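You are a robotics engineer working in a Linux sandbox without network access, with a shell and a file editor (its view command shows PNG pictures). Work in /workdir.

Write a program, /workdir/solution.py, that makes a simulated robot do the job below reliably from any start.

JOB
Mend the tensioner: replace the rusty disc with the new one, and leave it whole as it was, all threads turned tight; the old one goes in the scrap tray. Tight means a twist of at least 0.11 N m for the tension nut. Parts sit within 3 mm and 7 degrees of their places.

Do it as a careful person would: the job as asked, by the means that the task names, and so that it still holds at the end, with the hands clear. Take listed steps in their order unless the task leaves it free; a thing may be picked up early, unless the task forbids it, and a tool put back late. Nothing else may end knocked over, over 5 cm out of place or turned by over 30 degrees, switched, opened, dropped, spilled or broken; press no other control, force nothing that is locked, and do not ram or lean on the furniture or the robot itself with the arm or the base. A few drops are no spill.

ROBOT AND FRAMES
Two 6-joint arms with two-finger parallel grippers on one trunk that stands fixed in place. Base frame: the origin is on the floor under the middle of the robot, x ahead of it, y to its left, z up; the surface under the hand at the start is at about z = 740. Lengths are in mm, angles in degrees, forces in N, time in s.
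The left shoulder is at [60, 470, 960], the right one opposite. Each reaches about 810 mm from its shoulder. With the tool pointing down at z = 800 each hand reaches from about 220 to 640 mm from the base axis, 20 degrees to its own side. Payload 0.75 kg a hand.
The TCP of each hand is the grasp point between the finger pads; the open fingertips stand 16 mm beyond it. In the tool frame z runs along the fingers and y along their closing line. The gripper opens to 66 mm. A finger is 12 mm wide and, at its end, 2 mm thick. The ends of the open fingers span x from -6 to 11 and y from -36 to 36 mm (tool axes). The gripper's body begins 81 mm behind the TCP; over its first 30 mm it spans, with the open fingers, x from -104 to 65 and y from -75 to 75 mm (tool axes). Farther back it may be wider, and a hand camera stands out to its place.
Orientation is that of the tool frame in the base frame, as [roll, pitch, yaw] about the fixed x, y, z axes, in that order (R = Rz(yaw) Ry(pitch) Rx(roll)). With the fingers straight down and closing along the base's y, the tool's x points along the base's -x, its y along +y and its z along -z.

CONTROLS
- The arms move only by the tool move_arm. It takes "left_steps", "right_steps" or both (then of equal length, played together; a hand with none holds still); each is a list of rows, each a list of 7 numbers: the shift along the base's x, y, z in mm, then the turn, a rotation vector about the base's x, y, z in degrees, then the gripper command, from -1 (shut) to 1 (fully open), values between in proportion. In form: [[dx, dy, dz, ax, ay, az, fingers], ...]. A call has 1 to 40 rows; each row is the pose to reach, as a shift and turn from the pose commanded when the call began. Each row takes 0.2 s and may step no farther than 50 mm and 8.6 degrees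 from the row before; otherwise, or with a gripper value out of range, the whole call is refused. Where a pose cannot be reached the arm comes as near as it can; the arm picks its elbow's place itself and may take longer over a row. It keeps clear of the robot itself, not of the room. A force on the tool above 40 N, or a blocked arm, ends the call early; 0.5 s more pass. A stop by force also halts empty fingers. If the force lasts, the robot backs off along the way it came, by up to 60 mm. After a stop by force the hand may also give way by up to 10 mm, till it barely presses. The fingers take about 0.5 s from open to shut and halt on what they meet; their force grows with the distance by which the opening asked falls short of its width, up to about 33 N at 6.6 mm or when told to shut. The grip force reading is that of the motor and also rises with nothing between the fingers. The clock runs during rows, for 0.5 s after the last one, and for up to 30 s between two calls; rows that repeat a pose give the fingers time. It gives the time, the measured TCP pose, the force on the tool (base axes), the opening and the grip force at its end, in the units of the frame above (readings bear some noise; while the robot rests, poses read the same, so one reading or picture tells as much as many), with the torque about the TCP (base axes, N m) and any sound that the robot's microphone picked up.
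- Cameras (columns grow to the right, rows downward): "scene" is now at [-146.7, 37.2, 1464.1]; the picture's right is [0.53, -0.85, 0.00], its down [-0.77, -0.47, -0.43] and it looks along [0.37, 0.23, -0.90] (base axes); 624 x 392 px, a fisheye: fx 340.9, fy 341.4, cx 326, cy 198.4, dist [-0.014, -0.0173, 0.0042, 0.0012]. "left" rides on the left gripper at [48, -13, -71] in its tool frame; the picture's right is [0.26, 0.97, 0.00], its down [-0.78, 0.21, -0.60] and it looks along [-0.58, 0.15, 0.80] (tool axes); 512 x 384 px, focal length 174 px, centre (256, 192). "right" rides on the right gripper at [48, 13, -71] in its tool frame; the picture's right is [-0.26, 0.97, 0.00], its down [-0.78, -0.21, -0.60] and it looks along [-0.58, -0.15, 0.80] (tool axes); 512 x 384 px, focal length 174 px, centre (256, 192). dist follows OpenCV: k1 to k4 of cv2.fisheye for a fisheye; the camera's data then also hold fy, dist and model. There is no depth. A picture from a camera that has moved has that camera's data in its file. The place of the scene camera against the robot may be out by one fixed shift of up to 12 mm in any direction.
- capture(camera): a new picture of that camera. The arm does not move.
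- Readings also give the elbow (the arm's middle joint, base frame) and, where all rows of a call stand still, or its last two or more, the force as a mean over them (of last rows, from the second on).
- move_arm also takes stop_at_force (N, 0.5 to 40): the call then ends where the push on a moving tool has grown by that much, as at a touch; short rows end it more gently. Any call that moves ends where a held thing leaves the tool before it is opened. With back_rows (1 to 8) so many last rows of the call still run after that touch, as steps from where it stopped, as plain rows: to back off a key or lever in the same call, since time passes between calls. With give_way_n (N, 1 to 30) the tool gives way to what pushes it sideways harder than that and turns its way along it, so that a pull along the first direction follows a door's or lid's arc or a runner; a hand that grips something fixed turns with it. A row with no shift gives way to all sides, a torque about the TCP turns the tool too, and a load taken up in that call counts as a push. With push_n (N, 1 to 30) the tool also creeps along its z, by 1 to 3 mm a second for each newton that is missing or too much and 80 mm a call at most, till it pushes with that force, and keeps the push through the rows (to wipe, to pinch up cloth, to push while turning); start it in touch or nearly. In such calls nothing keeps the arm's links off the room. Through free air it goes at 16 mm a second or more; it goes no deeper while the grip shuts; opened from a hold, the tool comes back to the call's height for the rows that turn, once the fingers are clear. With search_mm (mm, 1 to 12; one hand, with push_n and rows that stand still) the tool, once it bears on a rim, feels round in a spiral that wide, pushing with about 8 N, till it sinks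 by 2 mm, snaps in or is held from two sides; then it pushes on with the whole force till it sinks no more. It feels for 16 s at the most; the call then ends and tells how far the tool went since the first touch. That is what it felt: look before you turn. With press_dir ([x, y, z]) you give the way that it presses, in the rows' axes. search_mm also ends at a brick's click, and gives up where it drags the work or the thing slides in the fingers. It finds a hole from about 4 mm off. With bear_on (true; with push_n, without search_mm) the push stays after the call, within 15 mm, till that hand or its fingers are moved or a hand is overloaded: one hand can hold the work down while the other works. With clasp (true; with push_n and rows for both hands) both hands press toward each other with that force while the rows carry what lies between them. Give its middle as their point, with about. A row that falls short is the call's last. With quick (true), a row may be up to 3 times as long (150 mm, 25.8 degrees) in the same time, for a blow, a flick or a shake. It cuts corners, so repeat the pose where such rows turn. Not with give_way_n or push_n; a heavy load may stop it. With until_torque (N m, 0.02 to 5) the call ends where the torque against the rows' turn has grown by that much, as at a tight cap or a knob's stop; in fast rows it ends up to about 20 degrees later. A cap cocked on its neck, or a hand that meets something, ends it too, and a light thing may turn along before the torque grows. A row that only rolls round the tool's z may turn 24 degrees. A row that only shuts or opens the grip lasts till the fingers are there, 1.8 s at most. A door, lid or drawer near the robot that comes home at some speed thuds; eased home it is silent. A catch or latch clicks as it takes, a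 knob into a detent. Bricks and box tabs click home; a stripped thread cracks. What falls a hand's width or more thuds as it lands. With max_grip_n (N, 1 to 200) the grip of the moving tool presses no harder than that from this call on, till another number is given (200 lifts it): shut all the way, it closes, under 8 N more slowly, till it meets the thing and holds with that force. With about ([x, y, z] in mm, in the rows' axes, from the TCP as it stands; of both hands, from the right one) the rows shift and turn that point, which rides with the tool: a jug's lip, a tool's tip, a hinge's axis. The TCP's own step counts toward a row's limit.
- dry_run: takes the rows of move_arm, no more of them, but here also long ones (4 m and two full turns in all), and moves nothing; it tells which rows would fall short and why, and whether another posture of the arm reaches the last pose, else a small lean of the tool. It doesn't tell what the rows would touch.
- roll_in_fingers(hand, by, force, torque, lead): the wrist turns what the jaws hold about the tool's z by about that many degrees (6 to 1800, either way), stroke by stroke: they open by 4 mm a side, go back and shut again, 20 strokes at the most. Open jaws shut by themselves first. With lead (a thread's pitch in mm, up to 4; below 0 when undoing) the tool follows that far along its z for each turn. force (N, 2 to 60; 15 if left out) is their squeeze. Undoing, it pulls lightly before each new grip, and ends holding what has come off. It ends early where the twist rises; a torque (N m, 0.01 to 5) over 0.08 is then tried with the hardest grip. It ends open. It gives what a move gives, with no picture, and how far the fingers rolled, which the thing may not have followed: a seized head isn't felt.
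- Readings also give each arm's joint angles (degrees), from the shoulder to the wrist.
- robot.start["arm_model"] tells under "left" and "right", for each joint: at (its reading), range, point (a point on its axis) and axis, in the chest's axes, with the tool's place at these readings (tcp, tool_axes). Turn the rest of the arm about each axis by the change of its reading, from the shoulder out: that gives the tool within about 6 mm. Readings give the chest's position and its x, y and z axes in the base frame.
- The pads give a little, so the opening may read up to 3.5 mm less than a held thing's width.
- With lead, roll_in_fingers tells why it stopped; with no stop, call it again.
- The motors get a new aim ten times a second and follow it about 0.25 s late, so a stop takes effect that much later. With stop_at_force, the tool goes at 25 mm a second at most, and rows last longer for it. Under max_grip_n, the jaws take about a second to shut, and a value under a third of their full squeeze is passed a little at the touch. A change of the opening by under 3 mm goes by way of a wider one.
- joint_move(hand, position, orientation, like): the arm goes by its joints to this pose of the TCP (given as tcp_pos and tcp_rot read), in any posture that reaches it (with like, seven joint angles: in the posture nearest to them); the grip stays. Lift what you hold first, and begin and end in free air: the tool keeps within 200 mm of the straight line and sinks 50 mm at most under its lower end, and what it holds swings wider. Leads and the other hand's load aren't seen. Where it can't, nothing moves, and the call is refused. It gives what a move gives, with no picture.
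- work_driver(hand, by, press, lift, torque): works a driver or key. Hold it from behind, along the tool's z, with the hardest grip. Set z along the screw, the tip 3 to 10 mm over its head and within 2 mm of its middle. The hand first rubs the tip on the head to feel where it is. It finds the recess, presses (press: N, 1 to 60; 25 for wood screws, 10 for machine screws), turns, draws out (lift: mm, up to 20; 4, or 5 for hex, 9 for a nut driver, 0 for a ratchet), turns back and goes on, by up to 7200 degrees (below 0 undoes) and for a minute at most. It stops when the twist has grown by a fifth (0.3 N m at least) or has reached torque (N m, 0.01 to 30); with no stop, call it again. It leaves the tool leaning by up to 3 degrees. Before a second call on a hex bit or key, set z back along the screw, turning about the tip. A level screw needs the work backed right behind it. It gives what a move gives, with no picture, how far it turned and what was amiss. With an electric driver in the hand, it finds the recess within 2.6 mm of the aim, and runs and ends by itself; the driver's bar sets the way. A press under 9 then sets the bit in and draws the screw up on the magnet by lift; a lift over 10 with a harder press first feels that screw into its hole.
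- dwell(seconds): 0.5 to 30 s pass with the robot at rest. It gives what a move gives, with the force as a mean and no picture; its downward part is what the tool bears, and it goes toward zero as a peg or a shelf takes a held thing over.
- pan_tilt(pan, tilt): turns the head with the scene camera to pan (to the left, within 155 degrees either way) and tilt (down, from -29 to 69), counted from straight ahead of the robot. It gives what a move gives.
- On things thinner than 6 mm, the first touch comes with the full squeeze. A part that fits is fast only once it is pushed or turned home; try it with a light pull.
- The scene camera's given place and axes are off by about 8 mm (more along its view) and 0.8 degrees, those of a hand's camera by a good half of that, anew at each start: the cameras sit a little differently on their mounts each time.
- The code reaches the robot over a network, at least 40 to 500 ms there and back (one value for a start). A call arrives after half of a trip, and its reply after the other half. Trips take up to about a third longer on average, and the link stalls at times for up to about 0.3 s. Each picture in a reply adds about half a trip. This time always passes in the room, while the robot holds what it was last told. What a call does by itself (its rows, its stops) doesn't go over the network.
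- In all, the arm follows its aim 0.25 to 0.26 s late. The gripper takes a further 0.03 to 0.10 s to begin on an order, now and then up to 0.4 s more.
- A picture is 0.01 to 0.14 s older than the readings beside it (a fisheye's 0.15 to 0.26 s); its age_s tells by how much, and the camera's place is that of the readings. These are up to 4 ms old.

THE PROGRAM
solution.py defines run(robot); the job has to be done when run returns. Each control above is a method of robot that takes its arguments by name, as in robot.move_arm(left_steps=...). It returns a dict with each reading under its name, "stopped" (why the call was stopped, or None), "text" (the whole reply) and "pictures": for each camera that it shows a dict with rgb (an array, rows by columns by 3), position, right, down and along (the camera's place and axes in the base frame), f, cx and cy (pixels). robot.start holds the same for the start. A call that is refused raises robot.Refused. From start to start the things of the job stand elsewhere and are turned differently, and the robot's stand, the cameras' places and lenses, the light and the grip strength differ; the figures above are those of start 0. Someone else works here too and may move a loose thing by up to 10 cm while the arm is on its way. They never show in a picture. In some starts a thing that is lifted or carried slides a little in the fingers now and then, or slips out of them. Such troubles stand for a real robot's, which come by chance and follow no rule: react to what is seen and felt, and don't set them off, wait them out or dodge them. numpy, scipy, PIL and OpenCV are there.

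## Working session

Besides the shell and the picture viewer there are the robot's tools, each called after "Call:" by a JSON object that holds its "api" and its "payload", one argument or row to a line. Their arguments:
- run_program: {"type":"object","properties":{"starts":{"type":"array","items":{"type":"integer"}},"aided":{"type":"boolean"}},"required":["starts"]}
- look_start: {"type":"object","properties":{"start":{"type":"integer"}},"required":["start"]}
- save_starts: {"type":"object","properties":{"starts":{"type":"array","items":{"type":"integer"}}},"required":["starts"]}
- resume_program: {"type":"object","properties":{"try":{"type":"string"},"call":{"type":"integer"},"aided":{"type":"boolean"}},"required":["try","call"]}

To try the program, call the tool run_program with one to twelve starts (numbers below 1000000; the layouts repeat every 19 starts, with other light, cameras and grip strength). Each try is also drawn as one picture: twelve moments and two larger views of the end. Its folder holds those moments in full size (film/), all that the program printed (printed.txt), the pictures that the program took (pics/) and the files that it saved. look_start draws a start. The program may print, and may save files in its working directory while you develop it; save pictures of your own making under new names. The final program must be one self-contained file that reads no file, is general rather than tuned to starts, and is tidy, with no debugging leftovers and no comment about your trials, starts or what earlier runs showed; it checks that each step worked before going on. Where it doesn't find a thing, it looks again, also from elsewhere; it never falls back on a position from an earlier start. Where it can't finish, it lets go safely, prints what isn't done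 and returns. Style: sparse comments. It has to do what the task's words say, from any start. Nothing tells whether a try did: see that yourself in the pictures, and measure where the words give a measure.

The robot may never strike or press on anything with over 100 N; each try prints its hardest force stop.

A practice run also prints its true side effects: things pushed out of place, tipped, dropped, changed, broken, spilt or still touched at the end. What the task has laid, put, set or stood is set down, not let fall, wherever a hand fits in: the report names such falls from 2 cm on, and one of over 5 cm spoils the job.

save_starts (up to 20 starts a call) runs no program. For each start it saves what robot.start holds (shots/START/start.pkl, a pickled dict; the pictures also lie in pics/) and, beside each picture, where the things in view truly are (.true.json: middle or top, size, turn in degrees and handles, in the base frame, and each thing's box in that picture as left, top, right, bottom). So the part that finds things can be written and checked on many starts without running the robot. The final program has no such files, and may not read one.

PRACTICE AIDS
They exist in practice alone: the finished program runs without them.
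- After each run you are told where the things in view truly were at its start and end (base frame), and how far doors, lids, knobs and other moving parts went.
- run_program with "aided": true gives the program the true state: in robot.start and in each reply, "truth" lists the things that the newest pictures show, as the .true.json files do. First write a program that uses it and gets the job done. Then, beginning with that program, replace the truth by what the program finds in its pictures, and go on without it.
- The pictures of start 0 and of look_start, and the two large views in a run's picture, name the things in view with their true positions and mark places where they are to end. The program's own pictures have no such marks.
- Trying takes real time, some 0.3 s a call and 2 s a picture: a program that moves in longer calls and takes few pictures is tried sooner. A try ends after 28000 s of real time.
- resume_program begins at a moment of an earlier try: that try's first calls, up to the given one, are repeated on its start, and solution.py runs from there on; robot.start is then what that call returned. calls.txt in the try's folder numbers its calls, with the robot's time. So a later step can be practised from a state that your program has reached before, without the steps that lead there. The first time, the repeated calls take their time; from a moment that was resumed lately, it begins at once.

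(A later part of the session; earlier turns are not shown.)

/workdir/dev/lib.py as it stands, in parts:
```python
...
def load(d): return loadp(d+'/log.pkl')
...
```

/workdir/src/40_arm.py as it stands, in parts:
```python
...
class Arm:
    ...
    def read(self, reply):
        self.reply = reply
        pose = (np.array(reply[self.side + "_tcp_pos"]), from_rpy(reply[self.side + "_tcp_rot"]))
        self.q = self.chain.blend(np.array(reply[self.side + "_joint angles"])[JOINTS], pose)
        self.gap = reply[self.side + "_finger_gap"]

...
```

```bash
cd /workdir && tail -n +301 src/50_job.py
```

```text
            target = part.place + max(0, 1 + (ground - tips[:, 2]).max()) * UP
            if norm(target - arm.where(part.hold)) < 1.6:
                break
            arm.settle(target, axes, part.hold, 0.8, 1.0)
            if not self.see(arm.look(), part, [part.place]):
                raise Slip
        self.grip(part)
        arm.move(target + 25 * UP, axes, part.hold, 6, False)
        self.check_grip()
        self.look_in_hand()

    def set_down(self, spot, ground, axes):
        arm, part = self.arm, self.held
        target = np.r_[spot[:2], ground + part.depth(axes @ self.held_axis)]
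        self.travel(target + 8 * UP, axes, self.held_point)
        for _ in range(3):
            arm.move(target - UP, axes, self.held_point, 2, False)
            self.check_grip()
            if arm.where(self.held_point)[2] < target[2] + 1.5:
                break
        self.release()
        self.rise(target[2] + 30)
        if not self.see(arm.look(), part, [part.place]):
            raise Slip

    def level_stance(self, spot, ground):
        """Cost and tool axes for setting the held part down at a spot, as level as may be."""
        target = np.r_[spot[:2], ground + self.held.height / 2]
        return self.stance(self.arm, target, self.held_point, 2 * self.held.radius + 12,
                           lambda axes: 0.4 * angle_between(axes @ self.held_axis, UP) + 20 * abs(axes[2, 1]))

    def park(self):
        """Set the held part on a free spot of the board that the wanted arm reaches."""
        spots = np.array([(x, y, BOARD) for x in range(-100, 41, 10) for y in range(-160, 161, 10)])
        cost = sum(np.maximum(0, arm.distance(spots) - 580) for arm in (self.arm, self.wanted)) + 0.1 * norm(spots[:, :2])
        for _ in range(4):
            gaps = level_gaps(spots, self.things())
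            crowded = 2 * np.maximum(0, 95 - gaps[:, :2]).sum(1) + 0.1 * np.maximum(0, 50 - gaps.min(1)) ** 2
            spot = spots[(cost + crowded).argmin()]
            axes = self.level_stance(spot, BOARD)[1]
            self.travel(spot + 75 * UP, axes, self.held_point)
            view = self.look_in_hand()
            patch = np.vstack([spot + radius * ring(UP, 16) for radius in (6, 13, 20)])
            if (blueness(view.sample(view.project(patch)[None])) > 0.11).mean() > 0.8:
                return self.set_down(spot, BOARD, axes)
            cost += 500 * (norm(spots - spot) < 50)
            self.notice(view)
        raise Trouble("there is no free spot on the board")

    # The tray

    def in_tray(self, part):
        return not part.on_post and (np.abs(seen_from((part.place, np.eye(3)), self.tray)[0][:2]) < (30, 40)).all()

    def scrap(self):
        nearer = min(self.arms, key=lambda arm: arm.distance(self.tray))
        if self.arm.distance(self.tray) > max(680, nearer.distance(self.tray) + 30):
            self.wanted = nearer
            return
        tray = self.tray
        axes = self.level_stance(tray, TRAY_FLOOR)[1]
        self.travel(np.r_[tray[:2], 850], axes, self.held_point)
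        self.tray = find_tray(self.look_in_hand(), tray)
        if self.tray is None:
            self.park()
            for view in self.lookouts():
                self.notice(view)
                if self.tray is not None:
                    return
            raise Trouble("the scrap tray is not to be seen")
        if norm(self.tray - tray) < 10:
            self.set_down(self.tray, TRAY_FLOOR, axes)

    # The post

    def pull_off(self, part):
        self.use(self.worker)
        arm = self.arm
        arm.fingers(2 * part.radius + 12)
        view = self.over_post(max(POST_TOP, part.seat + part.height / 2 + 6) + 16, part.hold)
        if not self.on_post(view, part, part.seat + np.array([0, 3, 6])):
            raise Slip
        if part is self.nut:
            self.unscrew()
        else:
            arm.settle(part.place, self.upright, part.hold, 0.9, 1.1)
            self.grip(part)
        for _ in range(8):
            place = arm.where(self.held_point)
            if place[2] > POST_TOP + part.height / 2 + 7:
                part.on_post = False
                self.look_in_hand()
                if arm.where(self.held_point)[2] > POST_TOP + part.height / 2 + 5:
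                    return
            arm.move(arm.post(min(place[2] + 22, POST_TOP + part.height / 2 + 12)), arm.pose()[1],
                     self.held_point, 4, False)
            self.check_grip()
        raise Trouble(f"the {part.name} does not come off")

    def put_on(self):
        """Lower the held part over the post, trying a little to each side if it meets the tip."""
        arm, part = self.arm, self.held
        touch = POST_TOP - 0.7 + part.height / 2
        for offset in np.vstack([np.zeros((2, 3)), 1.3 * ring(UP, 4), 2.4 * ring(UP, 6)]):
            self.over_post(touch + 10, self.held_point)
            off = np.degrees(np.cross(self.upright @ self.held_axis, UP))
            if angle_between(self.held_axis, self.square) > 8:
                return self.park()
            axes = arm.within_reach(arm.post(touch), rot(0.7 * off) @ self.upright, self.held_point, 41)
            arm.settle(arm.post(touch + 5) + offset, axes, self.held_point, 1.5, 2.5)
            arm.settle(arm.post(touch + 2.5) + offset, axes, self.held_point, 0.45, 1.3)
            for _ in range(2):
                if arm.where(self.held_point)[2] > touch + (1 if part is self.nut else -2.5):
                    arm.move(arm.post(touch - 3.5 - _) + offset, arm.pose()[1], self.held_point, 1.5, False)
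                    self.check_grip()
            if part is self.nut:
                if self.start_thread():
                    return
            elif arm.where(self.held_point)[2] < touch - 2.5 and self.slide_down():
                return
            arm.move(arm.post(touch + 10), axes, self.held_point, 3, False)
            self.check_grip()
        self.park()

    def slide_down(self):
        arm, part = self.arm, self.held
        stalls = 0
        while stalls < 3 and (height := arm.where(self.held_point)[2]) > part.seat + 1.5:
            step = 7 if stalls or height > POST_TOP + part.height / 2 - 8 else 16
            arm.move(arm.post(max(height - step, part.seat - 0.5)), arm.pose()[1], self.held_point, 2.5, False)
            self.check_grip()
            stalls += arm.where(self.held_point)[2] > height - 1
        if arm.where(self.held_point)[2] > POST_TOP + part.height / 2 - 10:
            return False
        self.release()
        self.rise(POST_TOP + 10)
        part.on_post = self.on_post(arm.look(), part, [part.seat])
        if not part.on_post:
            raise Slip
        return True

    # The nut

    def wind_back(self, turn):
        """Open the fingers and set them round the nut, turned by this much."""
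        arm, axes = self.arm, self.upright @ rot(-turn * UP)
        arm.roll(turn + arm.spin * arm.q[5], 2 * self.nut.radius + 12)
        arm.settle(arm.post(self.nut.place[2]), axes, self.nut.hold, 0.8, 2.2)

    def nut_height(self, rise=0.0):
        nut = self.nut
        if not self.on_post(self.arm.look(), nut, nut.place[2] + np.unique([0, rise])):
            raise Slip
        return nut.place[2] - nut.height / 2

    def nut_follows(self):
        """Pull lightly: a free nut comes along, on a caught one the fingers slide."""
        arm, nut = self.arm, self.nut
        arm.fingers(0, max_grip_n=self.LIGHT_GRIP)
        for _ in range(3):
            place, height = arm.where(nut.hold), nut.place[2]
            arm.move(place + 7 * UP, arm.pose()[1], nut.hold, 2, False)
            if self.nut_height(arm.where(nut.hold)[2] - place[2]) > POST_TOP + 3.5:
                return True
            if nut.place[2] < height + 2 and not arm.reply["stopped"]:
                break
        return False

    def unscrew(self):
        arm, nut = self.arm, self.nut
        swing = 120 - 8 * min(self.lean, 7)
        for _ in range(int(2000 / swing)):
            self.wind_back(-swing)
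            arm.roll(2 * swing, 0, 16, max_grip_n=self.FIRM_GRIP)
            if nut.place[2] - nut.height / 2 < POST_TOP - 2.5:
                self.nut_height()
            elif self.nut_follows():
                return self.grip(nut)
        raise Trouble("the nut does not come undone")

    def start_thread(self):
        arm, nut = self.arm, self.nut
        arm.roll(-150 + 10 * min(self.lean, 7), 0, 10, max_grip_n=self.FIRM_GRIP)
        self.check_grip()
        nut.place = arm.where(self.held_point)
        if self.nut_follows():
            self.grip(nut)
            return False
        self.held, nut.on_post = None, True
        return True

    def tighten(self):
        arm, nut = self.arm, self.nut
        swing, friction = 104 - 7 * min(self.lean, 7), [0.05]
        for _ in range(int(2200 / swing)):
            self.wind_back(swing)
            arm.roll(-2 * swing, 0, 6, max_grip_n=self.FIRM_GRIP, until_torque=0.11)
            stopped = arm.reply["stopped"]
            if not stopped:
                friction.append(arm.twist())
            self.nut_height()
            if nut.place[2] < nut.seat + 2.5 and (stopped or friction[-1] > 0.11):
                twist = self.snug(np.median(friction))
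                if twist:
                    arm.fingers(2 * nut.radius + 12)
                    return print(f"The nut is tight at {twist:.2f} N m.")
        raise Trouble("the nut does not come tight")

    def snug(self, friction):
        """Turn on in small steps with a firm grip; gives the twist once it is enough."""
        arm = self.arm
        self.wind_back(15)
        arm.fingers(0, 3, max_grip_n=self.FIRM_GRIP)
        command = arm.q - arm.lag(arm.q, 0)
        for _ in range(18):
            command[5] += 2.5 * arm.spin
            arm.send([command] * 2)
            twists = [arm.twist() - friction]
            while len(twists) < 5 and np.mean(twists) > self.TIGHT - 0.04:
                arm.read(self.robot.dwell(seconds=0.5))
                twists.append(arm.twist() - friction)
            if np.mean(twists) > self.TIGHT:
                return np.mean(twists)
        return None

    # The whole job

    def bring(self, part, done, deliver):
        """Fetch a part and deliver it until it is where it belongs, making up for slips."""
        self.wanted = self.worker
        for _ in range(16):
            try:
                if self.held:
                    if self.arm is self.wanted:
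                        deliver()
                    else:
                        self.park()
                elif part.place is None and not part.on_post:
                    self.locate(part)
                elif done(part):
                    return
                elif part.on_post:
                    self.pull_off(part)
                else:
                    self.near_post = False
                    self.pick(part)
                    if self.held and part is not self.rusty and angle_between(self.held_axis, self.square) > 7:
                        self.park()
            except Slip:
                self.held, part.place, part.on_post = None, None, False
                self.arm.fingers(2 * part.radius + 12)
                self.rise(865)
                self.arm.fingers(OPEN)
        raise Trouble(f"the {part.name} keeps going astray")

    def steps(self):
        yield "find the tensioner, the tray and the new disc", self.survey
        for part in (self.nut, self.spring, self.cup):
            yield f"take off the {part.name}", partial(
                self.bring, part, lambda part: not part.on_post, self.park)
        yield "put the rusty disc in the tray", partial(self.bring, self.rusty, self.in_tray, self.scrap)
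        for part in (self.disc, self.cup, self.spring, self.nut):
            yield f"put on the {part.name}", partial(self.bring, part, lambda part: part.on_post, self.put_on)
        yield "tighten the nut", self.tighten

    def finish(self):
        """Put down whatever is held and take the hand clear."""
        if self.held and not self.held.on_post:
            with suppress(Trouble, Slip, self.robot.Refused):
                self.park()
        if self.arm:
            with suppress(Trouble, self.robot.Refused):
                self.arm.fingers(max(self.arm.opening, min(OPEN, self.arm.gap + 12)))
                self.use(None)


def run(robot):
    job = Job(robot)
    steps = list(job.steps())
    try:
        while steps:
            steps[0][1]()
            steps.pop(0)
        print("The tensioner is mended and the rusty disc is in the scrap tray.")
    except (Trouble, Slip, robot.Refused) as trouble:
        print(f"Stopped: {trouble}. Not done: {'; '.join(name for name, _ in steps)}.")
    job.finish()
```

```bash
cd /workdir && cat dev/harness.py dev/build.sh dev/s.sh dev/d.sh dev/ed.py dev/lib.py; ls dev runs
```

```text
# ---- dev harness
import pickle as _pk, time as _time, traceback as _tb
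np.set_printoptions(suppress=True,linewidth=220,precision=2)
_T={'t':0,'n':0,'truth':{},'pic':0}
class _Log:
    def __init__(s,robot):
        s._r=robot; s.start=robot.start; s.Refused=robot.Refused; s._old=[]
        if _RESUME:
            with open('/workdir/'+_RESUME[0]+'/log.pkl','rb') as f: s._old=[_pk.load(f) for _ in range(int(_RESUME[1])+1)]
            s.start=s._old.pop(0)[2]
        s._f=open('log.pkl','wb'); s._put('start',{},s.start)
    def _put(s,n,k,o):
        _T['t']=o.get('time',_T['t'])
        for t in o.get('truth') or []: _T['truth'][t['name']]=t
        _pk.dump((n,k,o),s._f); s._f.flush()
    def __getattr__(s,n):
        def f(**k):
            try:
                if s._old:
                    n0,k0,o=s._old.pop(0); assert n0==n,('replay diverged',_T['n']+1,n0,n)
                else: o=getattr(s._r,n)(**k)
            except s.Refused as e:
                dbg('REFUSED',n,e); raise
            _T['n']+=1; s._put(n,k,o)
            ex=[l for l in o['text'].split('\n') if not l.startswith(('time:','left_','right_','chest','head pan','taken','left joints allow','right joints allow'))]
            if ex or o['stopped']: dbg('  !',n,o['stopped'],ex)
            return o
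        return f
_dbgf=open('dbg.txt','w')
def dbg(*a): print(f"[{_T['n']} {_T['t']:.0f}s]",*a,file=_dbgf,flush=True)
def tr(n):
    t=_T['truth'].get(n); b=_T['truth'].get('service board')
    return None if not t or not b else (np.array(t['centre'])-[b['centre'][0]+30,b['centre'][1],0],t.get('yaw'),t.get('tilt'))
_vf=open('views.pkl','wb')
_mt=Arm.match
def _mt2(s,*a):
    r=_mt(s,*a); _T['ag']=f'{r[0]}/{r[1]}'; return r
Arm.match=_mt2
_look=Arm.look
def _look2(self):
    e0=self.where(np.zeros(3)); v=_look(self)
    if v is not None:
        v.n=_T['n']; _pk.dump(dict(v.__dict__,rgb=v.rgb.astype(np.uint8),side=self.side,mount=self.mount,held=(lambda j:j and j.held and (j.held.name,j.held_point,j.held_axis))(_T.get('job')),block=self.error[9:].copy(),truth={k:tr(k) for k in ('disc','rusty disc','spring cup','tension spring','tension nut','scrap tray','tensioner block')}),_vf); _vf.flush()
    dbg('look',self.side,_T.get('ag'),'tcp',self.where(np.zeros(3)),'shift',self.where(np.zeros(3))-e0,'tilt',np.degrees(self.pose()[1][:2,2]),'gap',self.gap,'block',self.error[9:],tr('tensioner block'))
    return v
Arm.look=_look2
_follow=Arm.follow
def _follow2(self,path,*a,**k):
    q0=self.q.copy(); r=_follow(self,path,*a,**k)
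    dbg('   mv',self.side[0],len(path),'tcp',self.pose()[0].round(1),'err',(self.pose()[0]-self.pose(np.array(path[-1]))[0]).round(1),'dq',path[-1]-q0,'miss',self.q-path[-1],'F',self.reply[self.side+'_force'],'g',self.gap)
    return r
Arm.follow=_follow2
_N={'new disc':'disc'}
def _err(name,place,axis):
    t=tr(_N.get(name,name))
    return 'no truth' if t is None else f"err {(place-t[0]).round(1)} tilt {angle_between(axis,UP):.0f}/{t[2]}"
def _wrap(n,after=None):
    f=getattr(Job,n)
    def g(s,*a,**k):
        _T['job']=s
        p=[x.name for x in a if isinstance(x,Part)] or (s.held and [s.held.name]) or ''
        if not after: dbg('>>',n,*p)
        try: r=f(s,*a,**k)
        except Slip as e:
            if not hasattr(e,'told'):
                e.told=1; dbg('## SLIP in',n,*p,_tb.extract_tb(e.__traceback__)[-1].name,'gap',s.arm.gap,[tr(_N.get(x,x)) for x in p])
            raise
        if after: after(s,r,*a)
        return r
    setattr(Job,n,g)
for _n in 'locate pick set_down park scrap pull_off put_on slide_down unscrew start_thread tighten snug finish'.split(): _wrap(_n)
_wrap('see',lambda s,r,v,p,sp: dbg('== see',p.name,len(sp),r,_err(p.name,p.place,p.axis) if r else tr(_N.get(p.name,p.name)),'%.2f'%_T.pop('share',0)))
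_wrap('on_post',lambda s,r,v,p,h: dbg('== on_post',p.name,r,_err(p.name,p.place,p.axis) if r else '',tr(_N.get(p.name,p.name)),'%.2f'%_T.pop('share',0)))
_wrap('look_in_hand',lambda s,r: dbg('== in_hand',s.held.name,s.held_point,'off %.1f'%angle_between(s.held_axis,s.square),_err(s.held.name,s.arm.where(s.held_point),s.arm.pose()[1]@s.held_axis),'%.2f'%_T.pop('share',0)))
_wrap('notice',lambda s,r,v: dbg('== tray',s.tray,tr('scrap tray')))
_fp=fit_part
def fit_part(*a,**k):
    r=_fp(*a,**k); _T['share']=max(_T.get('share',0),r[2]); return r
_tw=Arm.twist
def _tw2(s):
    r=_tw(s); dbg('   twist %.2f'%r,'q6 %.1f'%s.q[5],tr('tension nut'),tr('tensioner block')); return r
Arm.twist=_tw2
#!/bin/bash
cd /workdir
if [ "$1" = final ]; then cat src/*.py > solution.py
else cat src/*.py dev/harness.py "$@" > solution.py
cat >> solution.py <<'X'

_run=run
def run(robot):
    _run(_Log(robot))
X
echo "_RESUME='$RESUME'.split()" >> solution.py
fi
python3 -m py_compile solution.py
#!/bin/bash
# s.sh run from to : story (no moves)
/workdir/dev/d.sh $1 ${2:-0} ${3:-9999} ${4:-150} | grep -E '>>|==|##|stopped|twist|sound|REFUSED' | sed 's/tension //; s/\. / /g; s/\.,/,/g'
#!/bin/bash
# d.sh run from to : dbg lines by call number
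awk -v a=$2 -v b=$3 '{n=substr($1,2)+0; if(n>=a&&n<=b)print}' /workdir/runs/$1/dbg.txt | sed 's/(array(//g; s/  */ /g; s/\[ /[/g' | cut -c1-${4:-200}
class F:
    def __init__(s,n): s.p='/workdir/'+n; s.s=open(s.p).read()
    def r(s,a,b):
        assert a in s.s,a; s.s=s.s.replace(a,b); open(s.p,'w').write(s.s); return s
    def cut(s,a,z,b):
        i=s.s.index(a); j=s.s.index(z,i+1) if z else len(s.s); s.s=s.s[:i]+b+s.s[j:]; open(s.p,'w').write(s.s); return s
B,V,P,A,J,H=[F(n) for n in ('src/10_base.py','src/20_view.py','src/30_parts.py','src/40_arm.py','src/50_job.py','dev/harness.py')]
import glob,pickle,sys
exec(''.join(open(f).read() for f in sorted(glob.glob('/workdir/src/*.py'))))
np.set_printoptions(suppress=True,linewidth=220,precision=2)
def loadp(f):
    out=[]
    with open(f,'rb') as f:
        while 1:
            try: out.append(pickle.load(f))
            except Exception: break
    return out
def load(d): return loadp(d+'/log.pkl')
def views(d):
    out=[]
    for x in loadp(d+'/views.pkl'):
        v=View.__new__(View); v.__dict__.update(x); v.rgb=v.rgb.astype(np.float32); out.append(v)
    return out
def tile(ims,cols,out='/workdir/pics/a.png'):
    h=max(i.shape[0] for i in ims);w=max(i.shape[1] for i in ims); rows=-(-len(ims)//cols)
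    G=np.zeros((rows*h,cols*w,3),np.uint8)
    for k,i in enumerate(ims): G[k//cols*h:k//cols*h+i.shape[0],k%cols*w:k%cols*w+i.shape[1]]=i
    cv2.imwrite(out,G)
def crop(v,c,half,sc,pts=(),label=''):
    c=np.round(c).astype(int); im=cv2.getRectSubPix(v.rgb[...,::-1].astype(np.uint8),(2*half+1,2*half+1),(float(c[0]),float(c[1])))
    im=cv2.resize(im,None,fx=sc,fy=sc,interpolation=cv2.INTER_CUBIC)
    for P,col in pts:
        for p in np.reshape(P,(-1,2)):
            p=((p-c+half+.5)*sc).astype(int)
            if 0<=p[0]<im.shape[1] and 0<=p[1]<im.shape[0]: im[p[1],p[0]]=col; im[p[1]-1,p[0]]=col; im[p[1],p[0]-1]=col
    cv2.putText(im,label,(3,12),0,0.4,(0,0,0),3);cv2.putText(im,label,(3,12),0,0.4,(0,255,255),1)
    return im
dev:
an1.py
base0.py
build.sh
cal005.pkl
d.sh
e1.py
e2.py
e3.py
e4.py
e5.py
e6.py
e7.py
ed.py
fing.py
geo.py
geo2.py
geo3.py
harness.py
kin.py
lib.py
mont.py
s.sh
vis0.py

runs:
002_start1
003_start4
004_start4
005_start0
005_start13
005_start16
005_start4
006_start4
007_start4
008_start1
008_start4
008_start9
009_start9
010_start16
011_start16
012_start16
013_start16
013_start9
014_start16
014_start9
015_start16
016_start16
017_start16
018_start16
019_start0
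019_start16
019_start4
020_start0
020_start1
020_start13
020_start2
020_start4
020_start9
```

```bash
cd /workdir && cat runs/020_start4/printed.txt; dev/s.sh 020_start4 | tail -50
```

```text
Stopped: . Not done: tighten the nut.
[172 326s] == see spring cup 1 True err [1.3 0.7 -1 ] tilt 0/0 0.87
[174 327s] == see spring cup 1 True err [0.3 0.5 0.4] tilt 0/0 0.90
[177 331s] == in_hand spring cup [3.95 -0.03 10.89] off 1.2 err [-0.9 0.2 1.5] tilt 1/0 0.79
[177 331s] >> put_on spring cup
[179 336s] == in_hand spring cup [3.97 -0.12 10.77] off 1.4 err [-0.6 0.3 1.4] tilt 1/0 0.71
[187 348s] == in_hand spring cup [4.02 -0.13 10.65] off 4.0 err [-1 0.1 1.6] tilt 3/1 0.58
[191 355s] >> slide_down spring cup
[197 364s] == on_post spring cup True err [-0.6 -0.2 -0.2] tilt 0/0 [0, 1, 814.]), -82.0, 0) 0.00
[197 364s] >> pick spring
[200 370s] == see spring 1 True err [0.4 -1.1 -0.3] tilt 0/0 0.85
[203 373s] == see spring 1 True err [0.1 -0.9 0.6] tilt 0/0 0.80
[206 376s] == in_hand spring [3.36 -0.06 13.82] off 1.4 err [-0 -1.1 -0 ] tilt 1/0 0.73
[206 376s] >> put_on spring
[208 381s] == in_hand spring [3.54 0.03 14.3 ] off 1.8 err [0.2 0.3 0.3] tilt 1/1 0.47
[216 393s] >> slide_down spring
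[221 400s] == on_post spring True err [0.4 0 0 ] tilt 0/0 [-1, 1, 826.]), -107.0, 0) 0.00
[221 400s] >> pick nut
[224 406s] == see nut 1 True err [0 0.6 -0.1] tilt 0/0 0.87
[227 409s] == see nut 1 True err [0 0.9 0.5] tilt 0/0 0.89
[230 413s] == in_hand nut [1.02 0.03 9.21] off 0.7 err [-0.1 0.6 0.8] tilt 1/1 0.94
[230 413s] >> put_on nut
[232 417s] == in_hand nut [1.15 -0 9.35] off 0.8 err [0.4 0.5 0 ] tilt 0/1 0.68
[237 426s] >> start_thread nut
[241 432s] == on_post nut True err [-4.1 1 -4.3] tilt 0/2 [3, -1, 858.]), -6.0, 2) 0.47
[244 440s] == in_hand nut [0.09 0.14 13.62] off 0.8 err [0.6 -0.5 -1.1] tilt 2/0 0.68
[254 455s] >> start_thread nut
[258 462s] == on_post nut True err [-0.6 -0 0.7] tilt 0/0 [-1, 2, 848.]), -7.0, 0) 0.76
[258 462s] >> tighten
[261 477s] twist 0.06 q6 -101.0 [-2, 2, 848.]), 147.0, 0) [-2, 2, 795.]), -90.0, 0)
[262 477s] == on_post nut True err [0.5 0.5 0.4] tilt 0/0 [-2, 2, 848.]), 147.0, 0) 0.65
[265 490s] twist 0.11 q6 -100.9 [-2, 3, 847.]), -60.0, 0) [-2, 3, 795.]), -90.0, 0)
[266 490s] == on_post nut True err [0.1 -0.4 0.7] tilt 0/0 [-2, 3, 847.]), -60.0, 0) 0.65
[269 505s] twist 0.11 q6 -101.2 [-2, 3, 846.]), 92.0, 0) [-2, 3, 795.]), -90.0, 0)
[270 505s] == on_post nut True err [-0.1 -0 1.2] tilt 0/0 [-2, 3, 846.]), 92.0, 0) 0.70
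[274 522s] twist 0.07 q6 -101.1 [-2, 4, 846.]), -116.0, 0) [-2, 4, 795.]), -90.0, 0)
[275 522s] == on_post nut True err [-0.3 -0.7 0.6] tilt 0/0 [-2, 4, 846.]), -116.0, 0) 0.70
[279 540s] twist 0.09 q6 -101.0 [-2, 3, 845.]), 38.0, 0) [-2, 3, 795.]), -90.0, 0)
[280 540s] == on_post nut True err [-0 0.2 1 ] tilt 0/0 [-2, 3, 845.]), 38.0, 0) 0.65
[283 558s] twist 0.04 q6 -101.1 [-2, 3, 845.]), -167.0, 0) [-2, 3, 795.]), -90.0, 0)
[284 558s] == on_post nut True err [0.3 0.2 0.5] tilt 0/0 [-2, 3, 845.]), -167.0, 0) 0.72
[287 578s] twist 0.04 q6 -101.3 [-2, 4, 844.]), -14.0, 0) [-2, 4, 795.]), -90.0, 0)
[288 578s] == on_post nut True err [0.1 -0.3 1.3] tilt 0/0 [-2, 4, 844.]), -15.0, 0) 0.72
[291 594s] twist 0.02 q6 -101.1 [-3, 4, 844.]), 138.0, 0) [-3, 4, 795.]), -91.0, 0)
[292 594s] == on_post nut True err [0.3 -0.2 0.4] tilt 0/0 [-3, 4, 844.]), 138.0, 0) 0.69
[298 618s] twist 0.07 q6 -100.7 [-3, 4, 843.]), -70.0, 0) [-3, 4, 795.]), -91.0, 0)
[299 618s] == on_post nut True err [-0.1 0.1 0.8] tilt 0/0 [-3, 4, 843.]), -70.0, 0) 0.72
[302 631s] twist 0.01 q6 -101.2 [-4, 3, 845.]), -168.0, 3) [-2, 3, 797.]), -97.0, 3)
[303 631s] == on_post nut False [-4, 3, 845.]), -168.0, 3) 0.18
[303 631s] ## SLIP in tighten nut_height gap 17.8 []
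[303 631s] >> finish
```

```bash
cd /workdir && cat runs/020_start13/printed.txt; dev/s.sh 020_start13 | tail -30; echo; dev/s.sh 020_start2 | tail -45
```

```text
Stopped: . Not done: tighten the nut.
[332 714s] twist 0.09 q6 31.4 [-18, -5, 845.]), -171.0, 0) [-18, -5, 795.]), -89.0, 0)
[335 729s] twist 0.03 q6 105.4 [-23, -2, 844.]), -19.0, 0) [-23, -2, 795.]), -92.0, 0)
[336 729s] == on_post nut True err [-0 1.3 0.5] tilt 0/0 [-23, -2, 844.]), -19.0, 0) 0.62
[341 750s] twist 0.06 q6 105.7 [-24, -2, 844.]), 135.0, 0) [-24, -2, 795.]), -93.0, 0)
[342 750s] == on_post nut True err [0.3 0.7 -0.4] tilt 0/0 [-24, -2, 844.]), 135.0, 0) 0.65
[346 770s] twist 0.12 q6 105.7 [-25, -3, 843.]), -72.0, 0) [-25, -3, 795.]), -93.0, 0)
[347 770s] == on_post nut True err [-0.2 0.9 0.2] tilt 0/0 [-25, -3, 843.]), -72.0, 0) 0.70
[347 770s] >> snug
[352 779s] twist 0.02 q6 -11.7 [-25, -3, 843.]), -75.0, 0) [-25, -3, 795.]), -93.0, 0)
[353 780s] twist 0.11 q6 -9.8 [-25, -3, 843.]), -77.0, 0) [-25, -3, 795.]), -93.0, 0)
[354 782s] twist 0.10 q6 -7.3 [-25, -3, 843.]), -79.0, 0) [-25, -3, 795.]), -93.0, 0)
[355 783s] twist 0.06 q6 -4.7 [-25, -3, 843.]), -82.0, 0) [-25, -3, 795.]), -93.0, 0)
[356 784s] twist 0.11 q6 -2.0 [-25, -3, 843.]), -84.0, 0) [-25, -3, 795.]), -93.0, 0)
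[357 786s] twist 0.06 q6 0.6 [-25, -3, 843.]), -87.0, 0) [-25, -3, 795.]), -93.0, 0)
[358 787s] twist 0.01 q6 3.3 [-25, -3, 843.]), -90.0, 0) [-25, -3, 795.]), -93.0, 0)
[359 788s] twist 0.09 q6 5.7 [-25, -3, 843.]), -92.0, 0) [-25, -3, 795.]), -93.0, 0)
[360 790s] twist 0.04 q6 8.3 [-25, -3, 843.]), -95.0, 0) [-25, -3, 795.]), -93.0, 0)
[361 791s] twist 0.04 q6 10.7 [-25, -3, 843.]), -97.0, 0) [-25, -3, 795.]), -93.0, 0)
[362 792s] twist 0.11 q6 12.9 [-25, -3, 843.]), -99.0, 0) [-25, -3, 795.]), -93.0, 0)
[363 794s] twist 0.03 q6 15.5 [-25, -3, 843.]), -102.0, 0) [-25, -3, 795.]), -93.0, 0)
[364 795s] twist 0.05 q6 17.8 [-25, -3, 843.]), -104.0, 0) [-25, -3, 795.]), -93.0, 0)
[365 796s] twist 0.10 q6 20.5 [-25, -3, 843.]), -107.0, 0) [-25, -3, 795.]), -93.0, 0)
[366 798s] twist 0.03 q6 23.0 [-25, -3, 843.]), -109.0, 0) [-25, -3, 795.]), -93.0, 0)
[367 799s] twist 0.07 q6 25.7 [-25, -3, 843.]), -112.0, 0) [-25, -3, 795.]), -93.0, 0)
[368 800s] twist 0.10 q6 27.8 [-25, -3, 843.]), -114.0, 0) [-25, -3, 795.]), -93.0, 0)
[369 801s] twist 0.03 q6 30.7 [-25, -3, 843.]), -117.0, 0) [-25, -3, 795.]), -93.0, 0)
[377 827s] ! move_arm stopped in row 40 (right hand): the held thing left the tool; the commanded pose is now the measured one ['stopped in row 40 (ri
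[378 827s] == on_post nut False [-21, -8, 843.]), 180.0, 0) 0.00
[378 827s] ## SLIP in tighten nut_height gap 0.2 []
[378 827s] >> finish

[341 780s] twist 0.13 q6 14.5 [2, -7, 844.]), -113.0, 0) [2, -7, 795.]), -92.0, 0)
[342 781s] twist 0.02 q6 17.2 [2, -7, 844.]), -116.0, 0) [2, -7, 795.]), -92.0, 0)
[343 782s] twist 0.07 q6 19.3 [2, -7, 844.]), -118.0, 0) [2, -7, 795.]), -92.0, 0)
[344 784s] twist 0.04 q6 22.2 [2, -7, 844.]), -121.0, 0) [2, -7, 795.]), -92.0, 0)
[345 785s] twist 0.01 q6 25.0 [2, -7, 844.]), -123.0, 0) [2, -7, 795.]), -92.0, 0)
[346 786s] twist -0.00 q6 27.5 [2, -7, 844.]), -126.0, 0) [2, -7, 795.]), -92.0, 0)
[347 788s] twist 0.11 q6 29.4 [2, -7, 844.]), -128.0, 0) [2, -7, 795.]), -92.0, 0)
[350 804s] twist -0.00 q6 104.1 [3, -7, 843.]), 26.0, 0) [3, -7, 795.]), -92.0, 0)
[351 804s] == on_post nut True err [-0.2 1.5 0.9] tilt 0/0 [3, -7, 843.]), 26.0, 0) 0.65
[355 822s] ! move_arm stopped in row 36 (right hand): the torque grew by the amount asked; the commanded pose is now the measured one ['stopped in row
[356 822s] == on_post nut True err [-0.2 0.1 0 ] tilt 0/0 [3, -6, 843.]), -146.0, 0) 0.68
[356 822s] >> snug
[360 830s] twist 0.17 q6 -13.0 [3, -6, 843.]), -146.0, 0) [3, -6, 795.]), -92.0, 0)
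[361 831s] twist 0.21 q6 -10.7 [3, -6, 843.]), -147.0, 0) [3, -6, 795.]), -92.0, 0)
[362 832s] twist 0.17 q6 -10.3 [3, -6, 843.]), -147.0, 0) [3, -6, 795.]), -92.0, 0)
[363 834s] twist 0.13 q6 -10.2 [3, -6, 843.]), -147.0, 0) [3, -6, 795.]), -92.0, 0)
[364 835s] twist 0.21 q6 -8.2 [3, -6, 843.]), -148.0, 0) [3, -6, 795.]), -92.0, 0)
[365 836s] twist 0.16 q6 -7.8 [3, -6, 843.]), -149.0, 0) [3, -6, 795.]), -92.0, 0)
[366 838s] twist 0.10 q6 -7.7 [3, -6, 843.]), -149.0, 0) [3, -6, 795.]), -92.0, 0)
[367 839s] twist 0.26 q6 -5.8 [3, -6, 843.]), -150.0, 0) [3, -6, 795.]), -92.0, 0)
[368 840s] twist 0.21 q6 -5.4 [3, -6, 843.]), -151.0, 0) [3, -6, 795.]), -92.0, 0)
[369 842s] twist 0.11 q6 -5.2 [3, -6, 843.]), -151.0, 0) [3, -6, 795.]), -92.0, 0)
[370 843s] twist 0.13 q6 -5.1 [3, -6, 843.]), -151.0, 0) [3, -6, 795.]), -92.0, 0)
[371 844s] twist 0.14 q6 -5.0 [3, -6, 843.]), -151.0, 0) [3, -6, 795.]), -92.0, 0)
[372 846s] twist 0.29 q6 -3.3 [3, -6, 843.]), -152.0, 0) [3, -6, 795.]), -92.0, 0)
[373 847s] twist 0.25 q6 -2.9 [3, -6, 843.]), -152.0, 0) [3, -6, 795.]), -93.0, 0)
[374 849s] twist 0.14 q6 -2.8 [3, -6, 843.]), -152.0, 0) [3, -6, 795.]), -93.0, 0)
[375 850s] twist 0.14 q6 -2.7 [3, -6, 843.]), -152.0, 0) [3, -6, 795.]), -93.0, 0)
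[376 851s] twist 0.15 q6 -2.7 [3, -6, 843.]), -152.0, 0) [3, -6, 795.]), -93.0, 0)
[377 853s] twist 0.28 q6 -0.9 [3, -6, 843.]), -154.0, 0) [3, -6, 795.]), -93.0, 0)
[378 854s] twist 0.19 q6 -0.5 [3, -6, 843.]), -154.0, 0) [3, -6, 795.]), -93.0, 0)
[379 855s] twist 0.20 q6 -0.3 [3, -6, 843.]), -154.0, 0) [3, -6, 795.]), -93.0, 0)
[380 857s] twist 0.16 q6 -0.2 [3, -6, 843.]), -155.0, 0) [3, -6, 795.]), -93.0, 0)
[381 858s] twist 0.08 q6 -0.2 [3, -6, 843.]), -155.0, 0) [3, -6, 795.]), -93.0, 0)
[382 859s] twist 0.32 q6 1.6 [3, -6, 843.]), -156.0, 0) [3, -6, 795.]), -93.0, 0)
[383 861s] twist 0.20 q6 2.1 [3, -6, 843.]), -156.0, 0) [3, -6, 795.]), -93.0, 0)
[384 862s] twist 0.13 q6 2.3 [3, -6, 843.]), -156.0, 0) [3, -6, 795.]), -93.0, 0)
[385 864s] twist 0.11 q6 2.4 [3, -6, 843.]), -156.0, 0) [3, -6, 795.]), -93.0, 0)
[386 865s] twist 0.11 q6 2.5 [3, -6, 843.]), -156.0, 0) [3, -6, 795.]), -93.0, 0)
[387 866s] twist 0.37 q6 4.0 [3, -6, 843.]), -157.0, 0) [3, -6, 795.]), -93.0, 0)
[388 868s] twist 0.27 q6 4.4 [3, -6, 843.]), -157.0, 0) [3, -6, 795.]), -93.0, 0)
[389 869s] twist 0.22 q6 4.5 [3, -6, 843.]), -157.0, 0) [3, -6, 795.]), -93.0, 0)
[390 870s] twist 0.18 q6 4.6 [3, -6, 843.]), -157.0, 0) [3, -6, 795.]), -93.0, 0)
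[391 872s] twist 0.17 q6 4.7 [3, -6, 843.]), -157.0, 0) [3, -6, 795.]), -93.0, 0)
[392 873s] >> finish
```

```bash
cd /workdir && dev/d.sh 020_start4 292 306 260; echo; dev/d.sh 020_start13 369 380 300; echo; dev/s.sh 020_start9 | tail -22
```

```text
[292 594s] look left 118/28 tcp [-3.32 3.45 851.82] shift [0.09 0.03 -0.09] tilt [-0.38 0.04] gap 30.6 block [-2.89 3.6 -1.13] [-3., 4., 795.]), -91.0, 0)
[292 594s] == on_post tension nut True err [0.3 -0.2 0.4] tilt 0/0 [-3., 4., 844.]), 138.0, 0) 0.69
[294 598s] mv l 1 tcp [-1.2 4.2 851.6] err [1.3 -0. -0.2] dq [-0.04 -0.31 0.82 -0.12 -0.7 2.92] miss [-0.1 0.11 -0.16 -0.01 -0.1 -0.13] F [9.7, -10.6, -0.1] g 43.6
[295 600s] mv l 1 tcp [-2.4 3.3 852.3] err [0.1 -0.9 0.7] dq [0.1 0. 0. 0. 0.24 0. ] miss [0.06 -0.01 -0.11 -0.02 -0.07 0.19] F [11.5, -13.2, 1.5] g 43.6
[296 601s] mv l 1 tcp [-2.7 4.2 854.1] err [-0.2 0. 1.7] dq [-0.05 0. 0. 0. 0.22 0. ] miss [0.02 -0.04 -0.26 0. 0.4 0.19] F [1.4, -1.7, 0.2] g 43.6
[297 602s] mv l 1 tcp [-2.3 4.1 851. ] err [0.1 -0.1 -0.9] dq [-0.02 0.22 0. 0. -0.17 0. ] miss [-0.01 0.25 -0.3 0.01 0.19 -0.02] F [-1.6, 2.2, -2.1] g 43.6
[298 618s] twist 0.07 q6 -100.7 [-3., 4., 843.]), -70.0, 0) [-3., 4., 795.]), -91.0, 0)
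[299 618s] look left 118/28 tcp [-3.65 3.79 850.59] shift [-0.02 0.19 0.1 ] tilt [-0.62 0.44] gap 30.8 block [-3.28 3.91 -1.71] [-3., 4., 795.]), -91.0, 0)
[299 618s] == on_post tension nut True err [-0.1 0.1 0.8] tilt 0/0 [-3., 4., 843.]), -70.0, 0) 0.72
[301 622s] mv l 1 tcp [-2.4 4.1 852.1] err [0.5 -0.4 0.8] dq [-0.04 -0.77 1.94 -0.21 -1.73 3.16] miss [0. -0. -0.15 -0.04 0.02 0.21] F [7.1, -8.4, 1.2] g 43.7
[302 631s] twist 0.01 q6 -101.2 [-4., 3., 845.]), -168.0, 3) [-2., 3., 797.]), -97.0, 3)
[303 631s] look left 112/15 tcp [11.14 12.05 854.87] shift [0.36 0.4 -0. ] tilt [1.41 -0.11] gap 17.8 block [-1.26 2.96 -6.08] [-2., 3., 797.]), -97.0, 3)
[303 631s] == on_post tension nut False [-4., 3., 845.]), -168.0, 3) 0.18
[303 631s] ## SLIP in tighten nut_height gap 17.8 []
[303 631s] >> finish
[305 635s] mv l 10 tcp [12.1 10.3 944.8] err [1.3 -1. -1.4] dq [0. -2.07 -13.53 0.01 14.91 -0.23] miss [-0.08 0.45 -0.56 0.12 -0.01 -0.19] F [16.1, -17.1, 4.5] g 29.6

[369 801s] twist 0.03 q6 30.7 [-25., -3., 843.]), -117.0, 0) [-25., -3., 795.]), -93.0, 0)
[371 806s] mv r 1 tcp [-25.5 -1.4 852.3] err [0.2 0.8 1.6] dq [-0.08 -0.51 1.78 0.71 -1.22 1.55] miss [0.07 -0.05 -0.22 -0.1 0.12 0.06] F [9.3, 12.6, 0.5] g 44.0
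[372 808s] mv r 1 tcp [-25.9 -3.1 852.4] err [-0.1 -1. 0.1] dq [-0.03 0. 0. 0. 0.21 0. ] miss [-0.03 0. -0.02 -0.08 0.28 0.23] F [-3.8, -5.2, -2.0] g 44.0
[373 809s] mv r 1 tcp [-25.7 -1.3 853.9] err [0. 0.8 1.5] dq [0.06 0. 0. 0. -0.24 0. ] miss [0.06 0. -0.3 -0.02 0.24 0.07] F [-2.2, -1.3, -1.9] g 44.0
[374 811s] mv r 1 tcp [-26.3 -1.9 847.9] err [-0.5 0.1 -2.8] dq [-0.05 0.34 0. 0. -0. 0. ] miss [0.02 0.53 -0.43 0.08 0.38 0.12] F [-3.1, -2.4, -2.0] g 44.0
[375 813s] mv r 1 tcp [-24.8 -0.9 852. ] err [0.9 1.2 1.3] dq [-0.05 -0.3 0. 0. 0.09 0. ] miss [-0. 0.15 -0.53 0.03 0.24 0.02] F [3.1, 4.4, 0.5] g 44.0
[376 814s] mv r 1 tcp [-25.5 -1.7 851.9] err [0.2 0.4 -0.1] dq [-0.01 0. 0. 0. 0.41 0. ] miss [0.02 0.01 0. -0.02 -0.12 0.01] F [-3.8, -4.7, -3.1] g 44.0
[377 827s] ! move_arm stopped in row 40 (right hand): the held thing left the tool; the commanded pose is now the measured one ['stopped in row 40 (right hand): the held thing left the tool; the commanded pose is now the measured one']
[378 827s] look right 77/0 tcp [-34.71 9.3 855.15] shift [-1.17 0.54 -0.15] tilt [-0.5 0.18] gap 0.2 block [-22.59 -2.63 -2.29] [-21., -8., 795.]), -102.0, 0)
[378 827s] == on_post tension nut False [-21., -8., 843.]), 180.0, 0) 0.00
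[378 827s] ## SLIP in tighten nut_height gap 0.2 []
[378 827s] >> finish

[608 1057s] twist 0.23 q6 17.1 [0, 6, 843.]), -93.0, 0) [0, 6, 795.]), -88.0, 0)
[609 1058s] twist 0.29 q6 19.5 [0, 6, 843.]), -93.0, 0) [0, 6, 795.]), -88.0, 0)
[610 1059s] twist 0.22 q6 19.7 [0, 6, 843.]), -94.0, 0) [0, 6, 795.]), -88.0, 0)
[611 1060s] twist 0.21 q6 19.8 [0, 6, 843.]), -94.0, 0) [0, 6, 795.]), -88.0, 0)
[612 1061s] twist 0.14 q6 19.9 [0, 6, 843.]), -94.0, 0) [0, 6, 795.]), -88.0, 0)
[613 1062s] twist 0.14 q6 22.4 [1, 6, 843.]), -95.0, 0) [1, 7, 795.]), -89.0, 0)
[614 1063s] twist 0.20 q6 24.8 [1, 7, 843.]), -95.0, 0) [1, 7, 795.]), -89.0, 0)
[615 1065s] twist 0.34 q6 26.7 [2, 7, 843.]), -95.0, 0) [2, 7, 795.]), -89.0, 0)
[616 1066s] twist 0.27 q6 27.1 [2, 7, 843.]), -96.0, 0) [2, 7, 795.]), -89.0, 0)
[617 1067s] twist 0.26 q6 27.2 [2, 7, 843.]), -96.0, 0) [2, 7, 795.]), -89.0, 0)
[618 1068s] twist 0.21 q6 27.4 [2, 7, 843.]), -96.0, 0) [2, 7, 795.]), -89.0, 0)
[619 1069s] twist 0.20 q6 27.4 [2, 7, 843.]), -96.0, 0) [2, 7, 795.]), -89.0, 0)
[620 1070s] twist 0.30 q6 29.3 [2, 7, 843.]), -96.0, 0) [2, 7, 795.]), -89.0, 0)
[621 1072s] twist 0.26 q6 29.7 [2, 7, 843.]), -96.0, 0) [2, 7, 795.]), -89.0, 0)
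[622 1073s] twist 0.19 q6 29.9 [2, 7, 843.]), -96.0, 0) [2, 7, 795.]), -89.0, 0)
[623 1074s] twist 0.17 q6 30.0 [2, 7, 843.]), -97.0, 0) [2, 7, 795.]), -89.0, 0)
[627 1081s] ! move_arm stopped in row 8 (right hand): the torque grew by the amount asked; the commanded pose is now the measured one ['stopped in row
[628 1081s] == on_post nut True err [0.2 -1.5 3.4] tilt 0/0 [1, 6, 843.]), -97.0, 0) 0.66
[632 1092s] ! move_arm stopped in row 26 (right hand): the held thing left the tool; the commanded pose is now the measured one ['stopped in row 26 (r
[633 1092s] == on_post nut False [7, 15, 843.]), -114.0, 0) 0.00
[633 1092s] ## SLIP in tighten nut_height gap 0.3 []
[633 1092s] >> finish
```

```bash
cd /workdir && cat > /tmp/a.py <<'X'
exec(open('dev/lib.py').read())
L=load('runs/020_start2')
for i in range(355,392):
    n,k,o=L[i]
    print(i,n,o['right_moment'],o['right_force'],o['right_finger_gap'],o['right_gripper_force'],o['right_joint angles'][-1])
print(L[355][2]['text'])
print(L[391][2]['text'])
L=load('runs/020_start4')
print(L[302][2]['text'])
X
python3 /tmp/a.py
```

```text
355 move_arm [-0.13, 0.27, -0.29] [-0.6, 0.1, -0.1] 30.9 18.3 71.6Traceback (most recent call last):
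  File "/tmp/a.py", line 5, in <module>
    print(i,n,o['right_moment'],o['right_force'],o['right_finger_gap'],o['right_gripper_force'],o['right_joint angles'][-1])
              ~^^^^^^^^^^^^^^^^
KeyError: 'right_moment'
```

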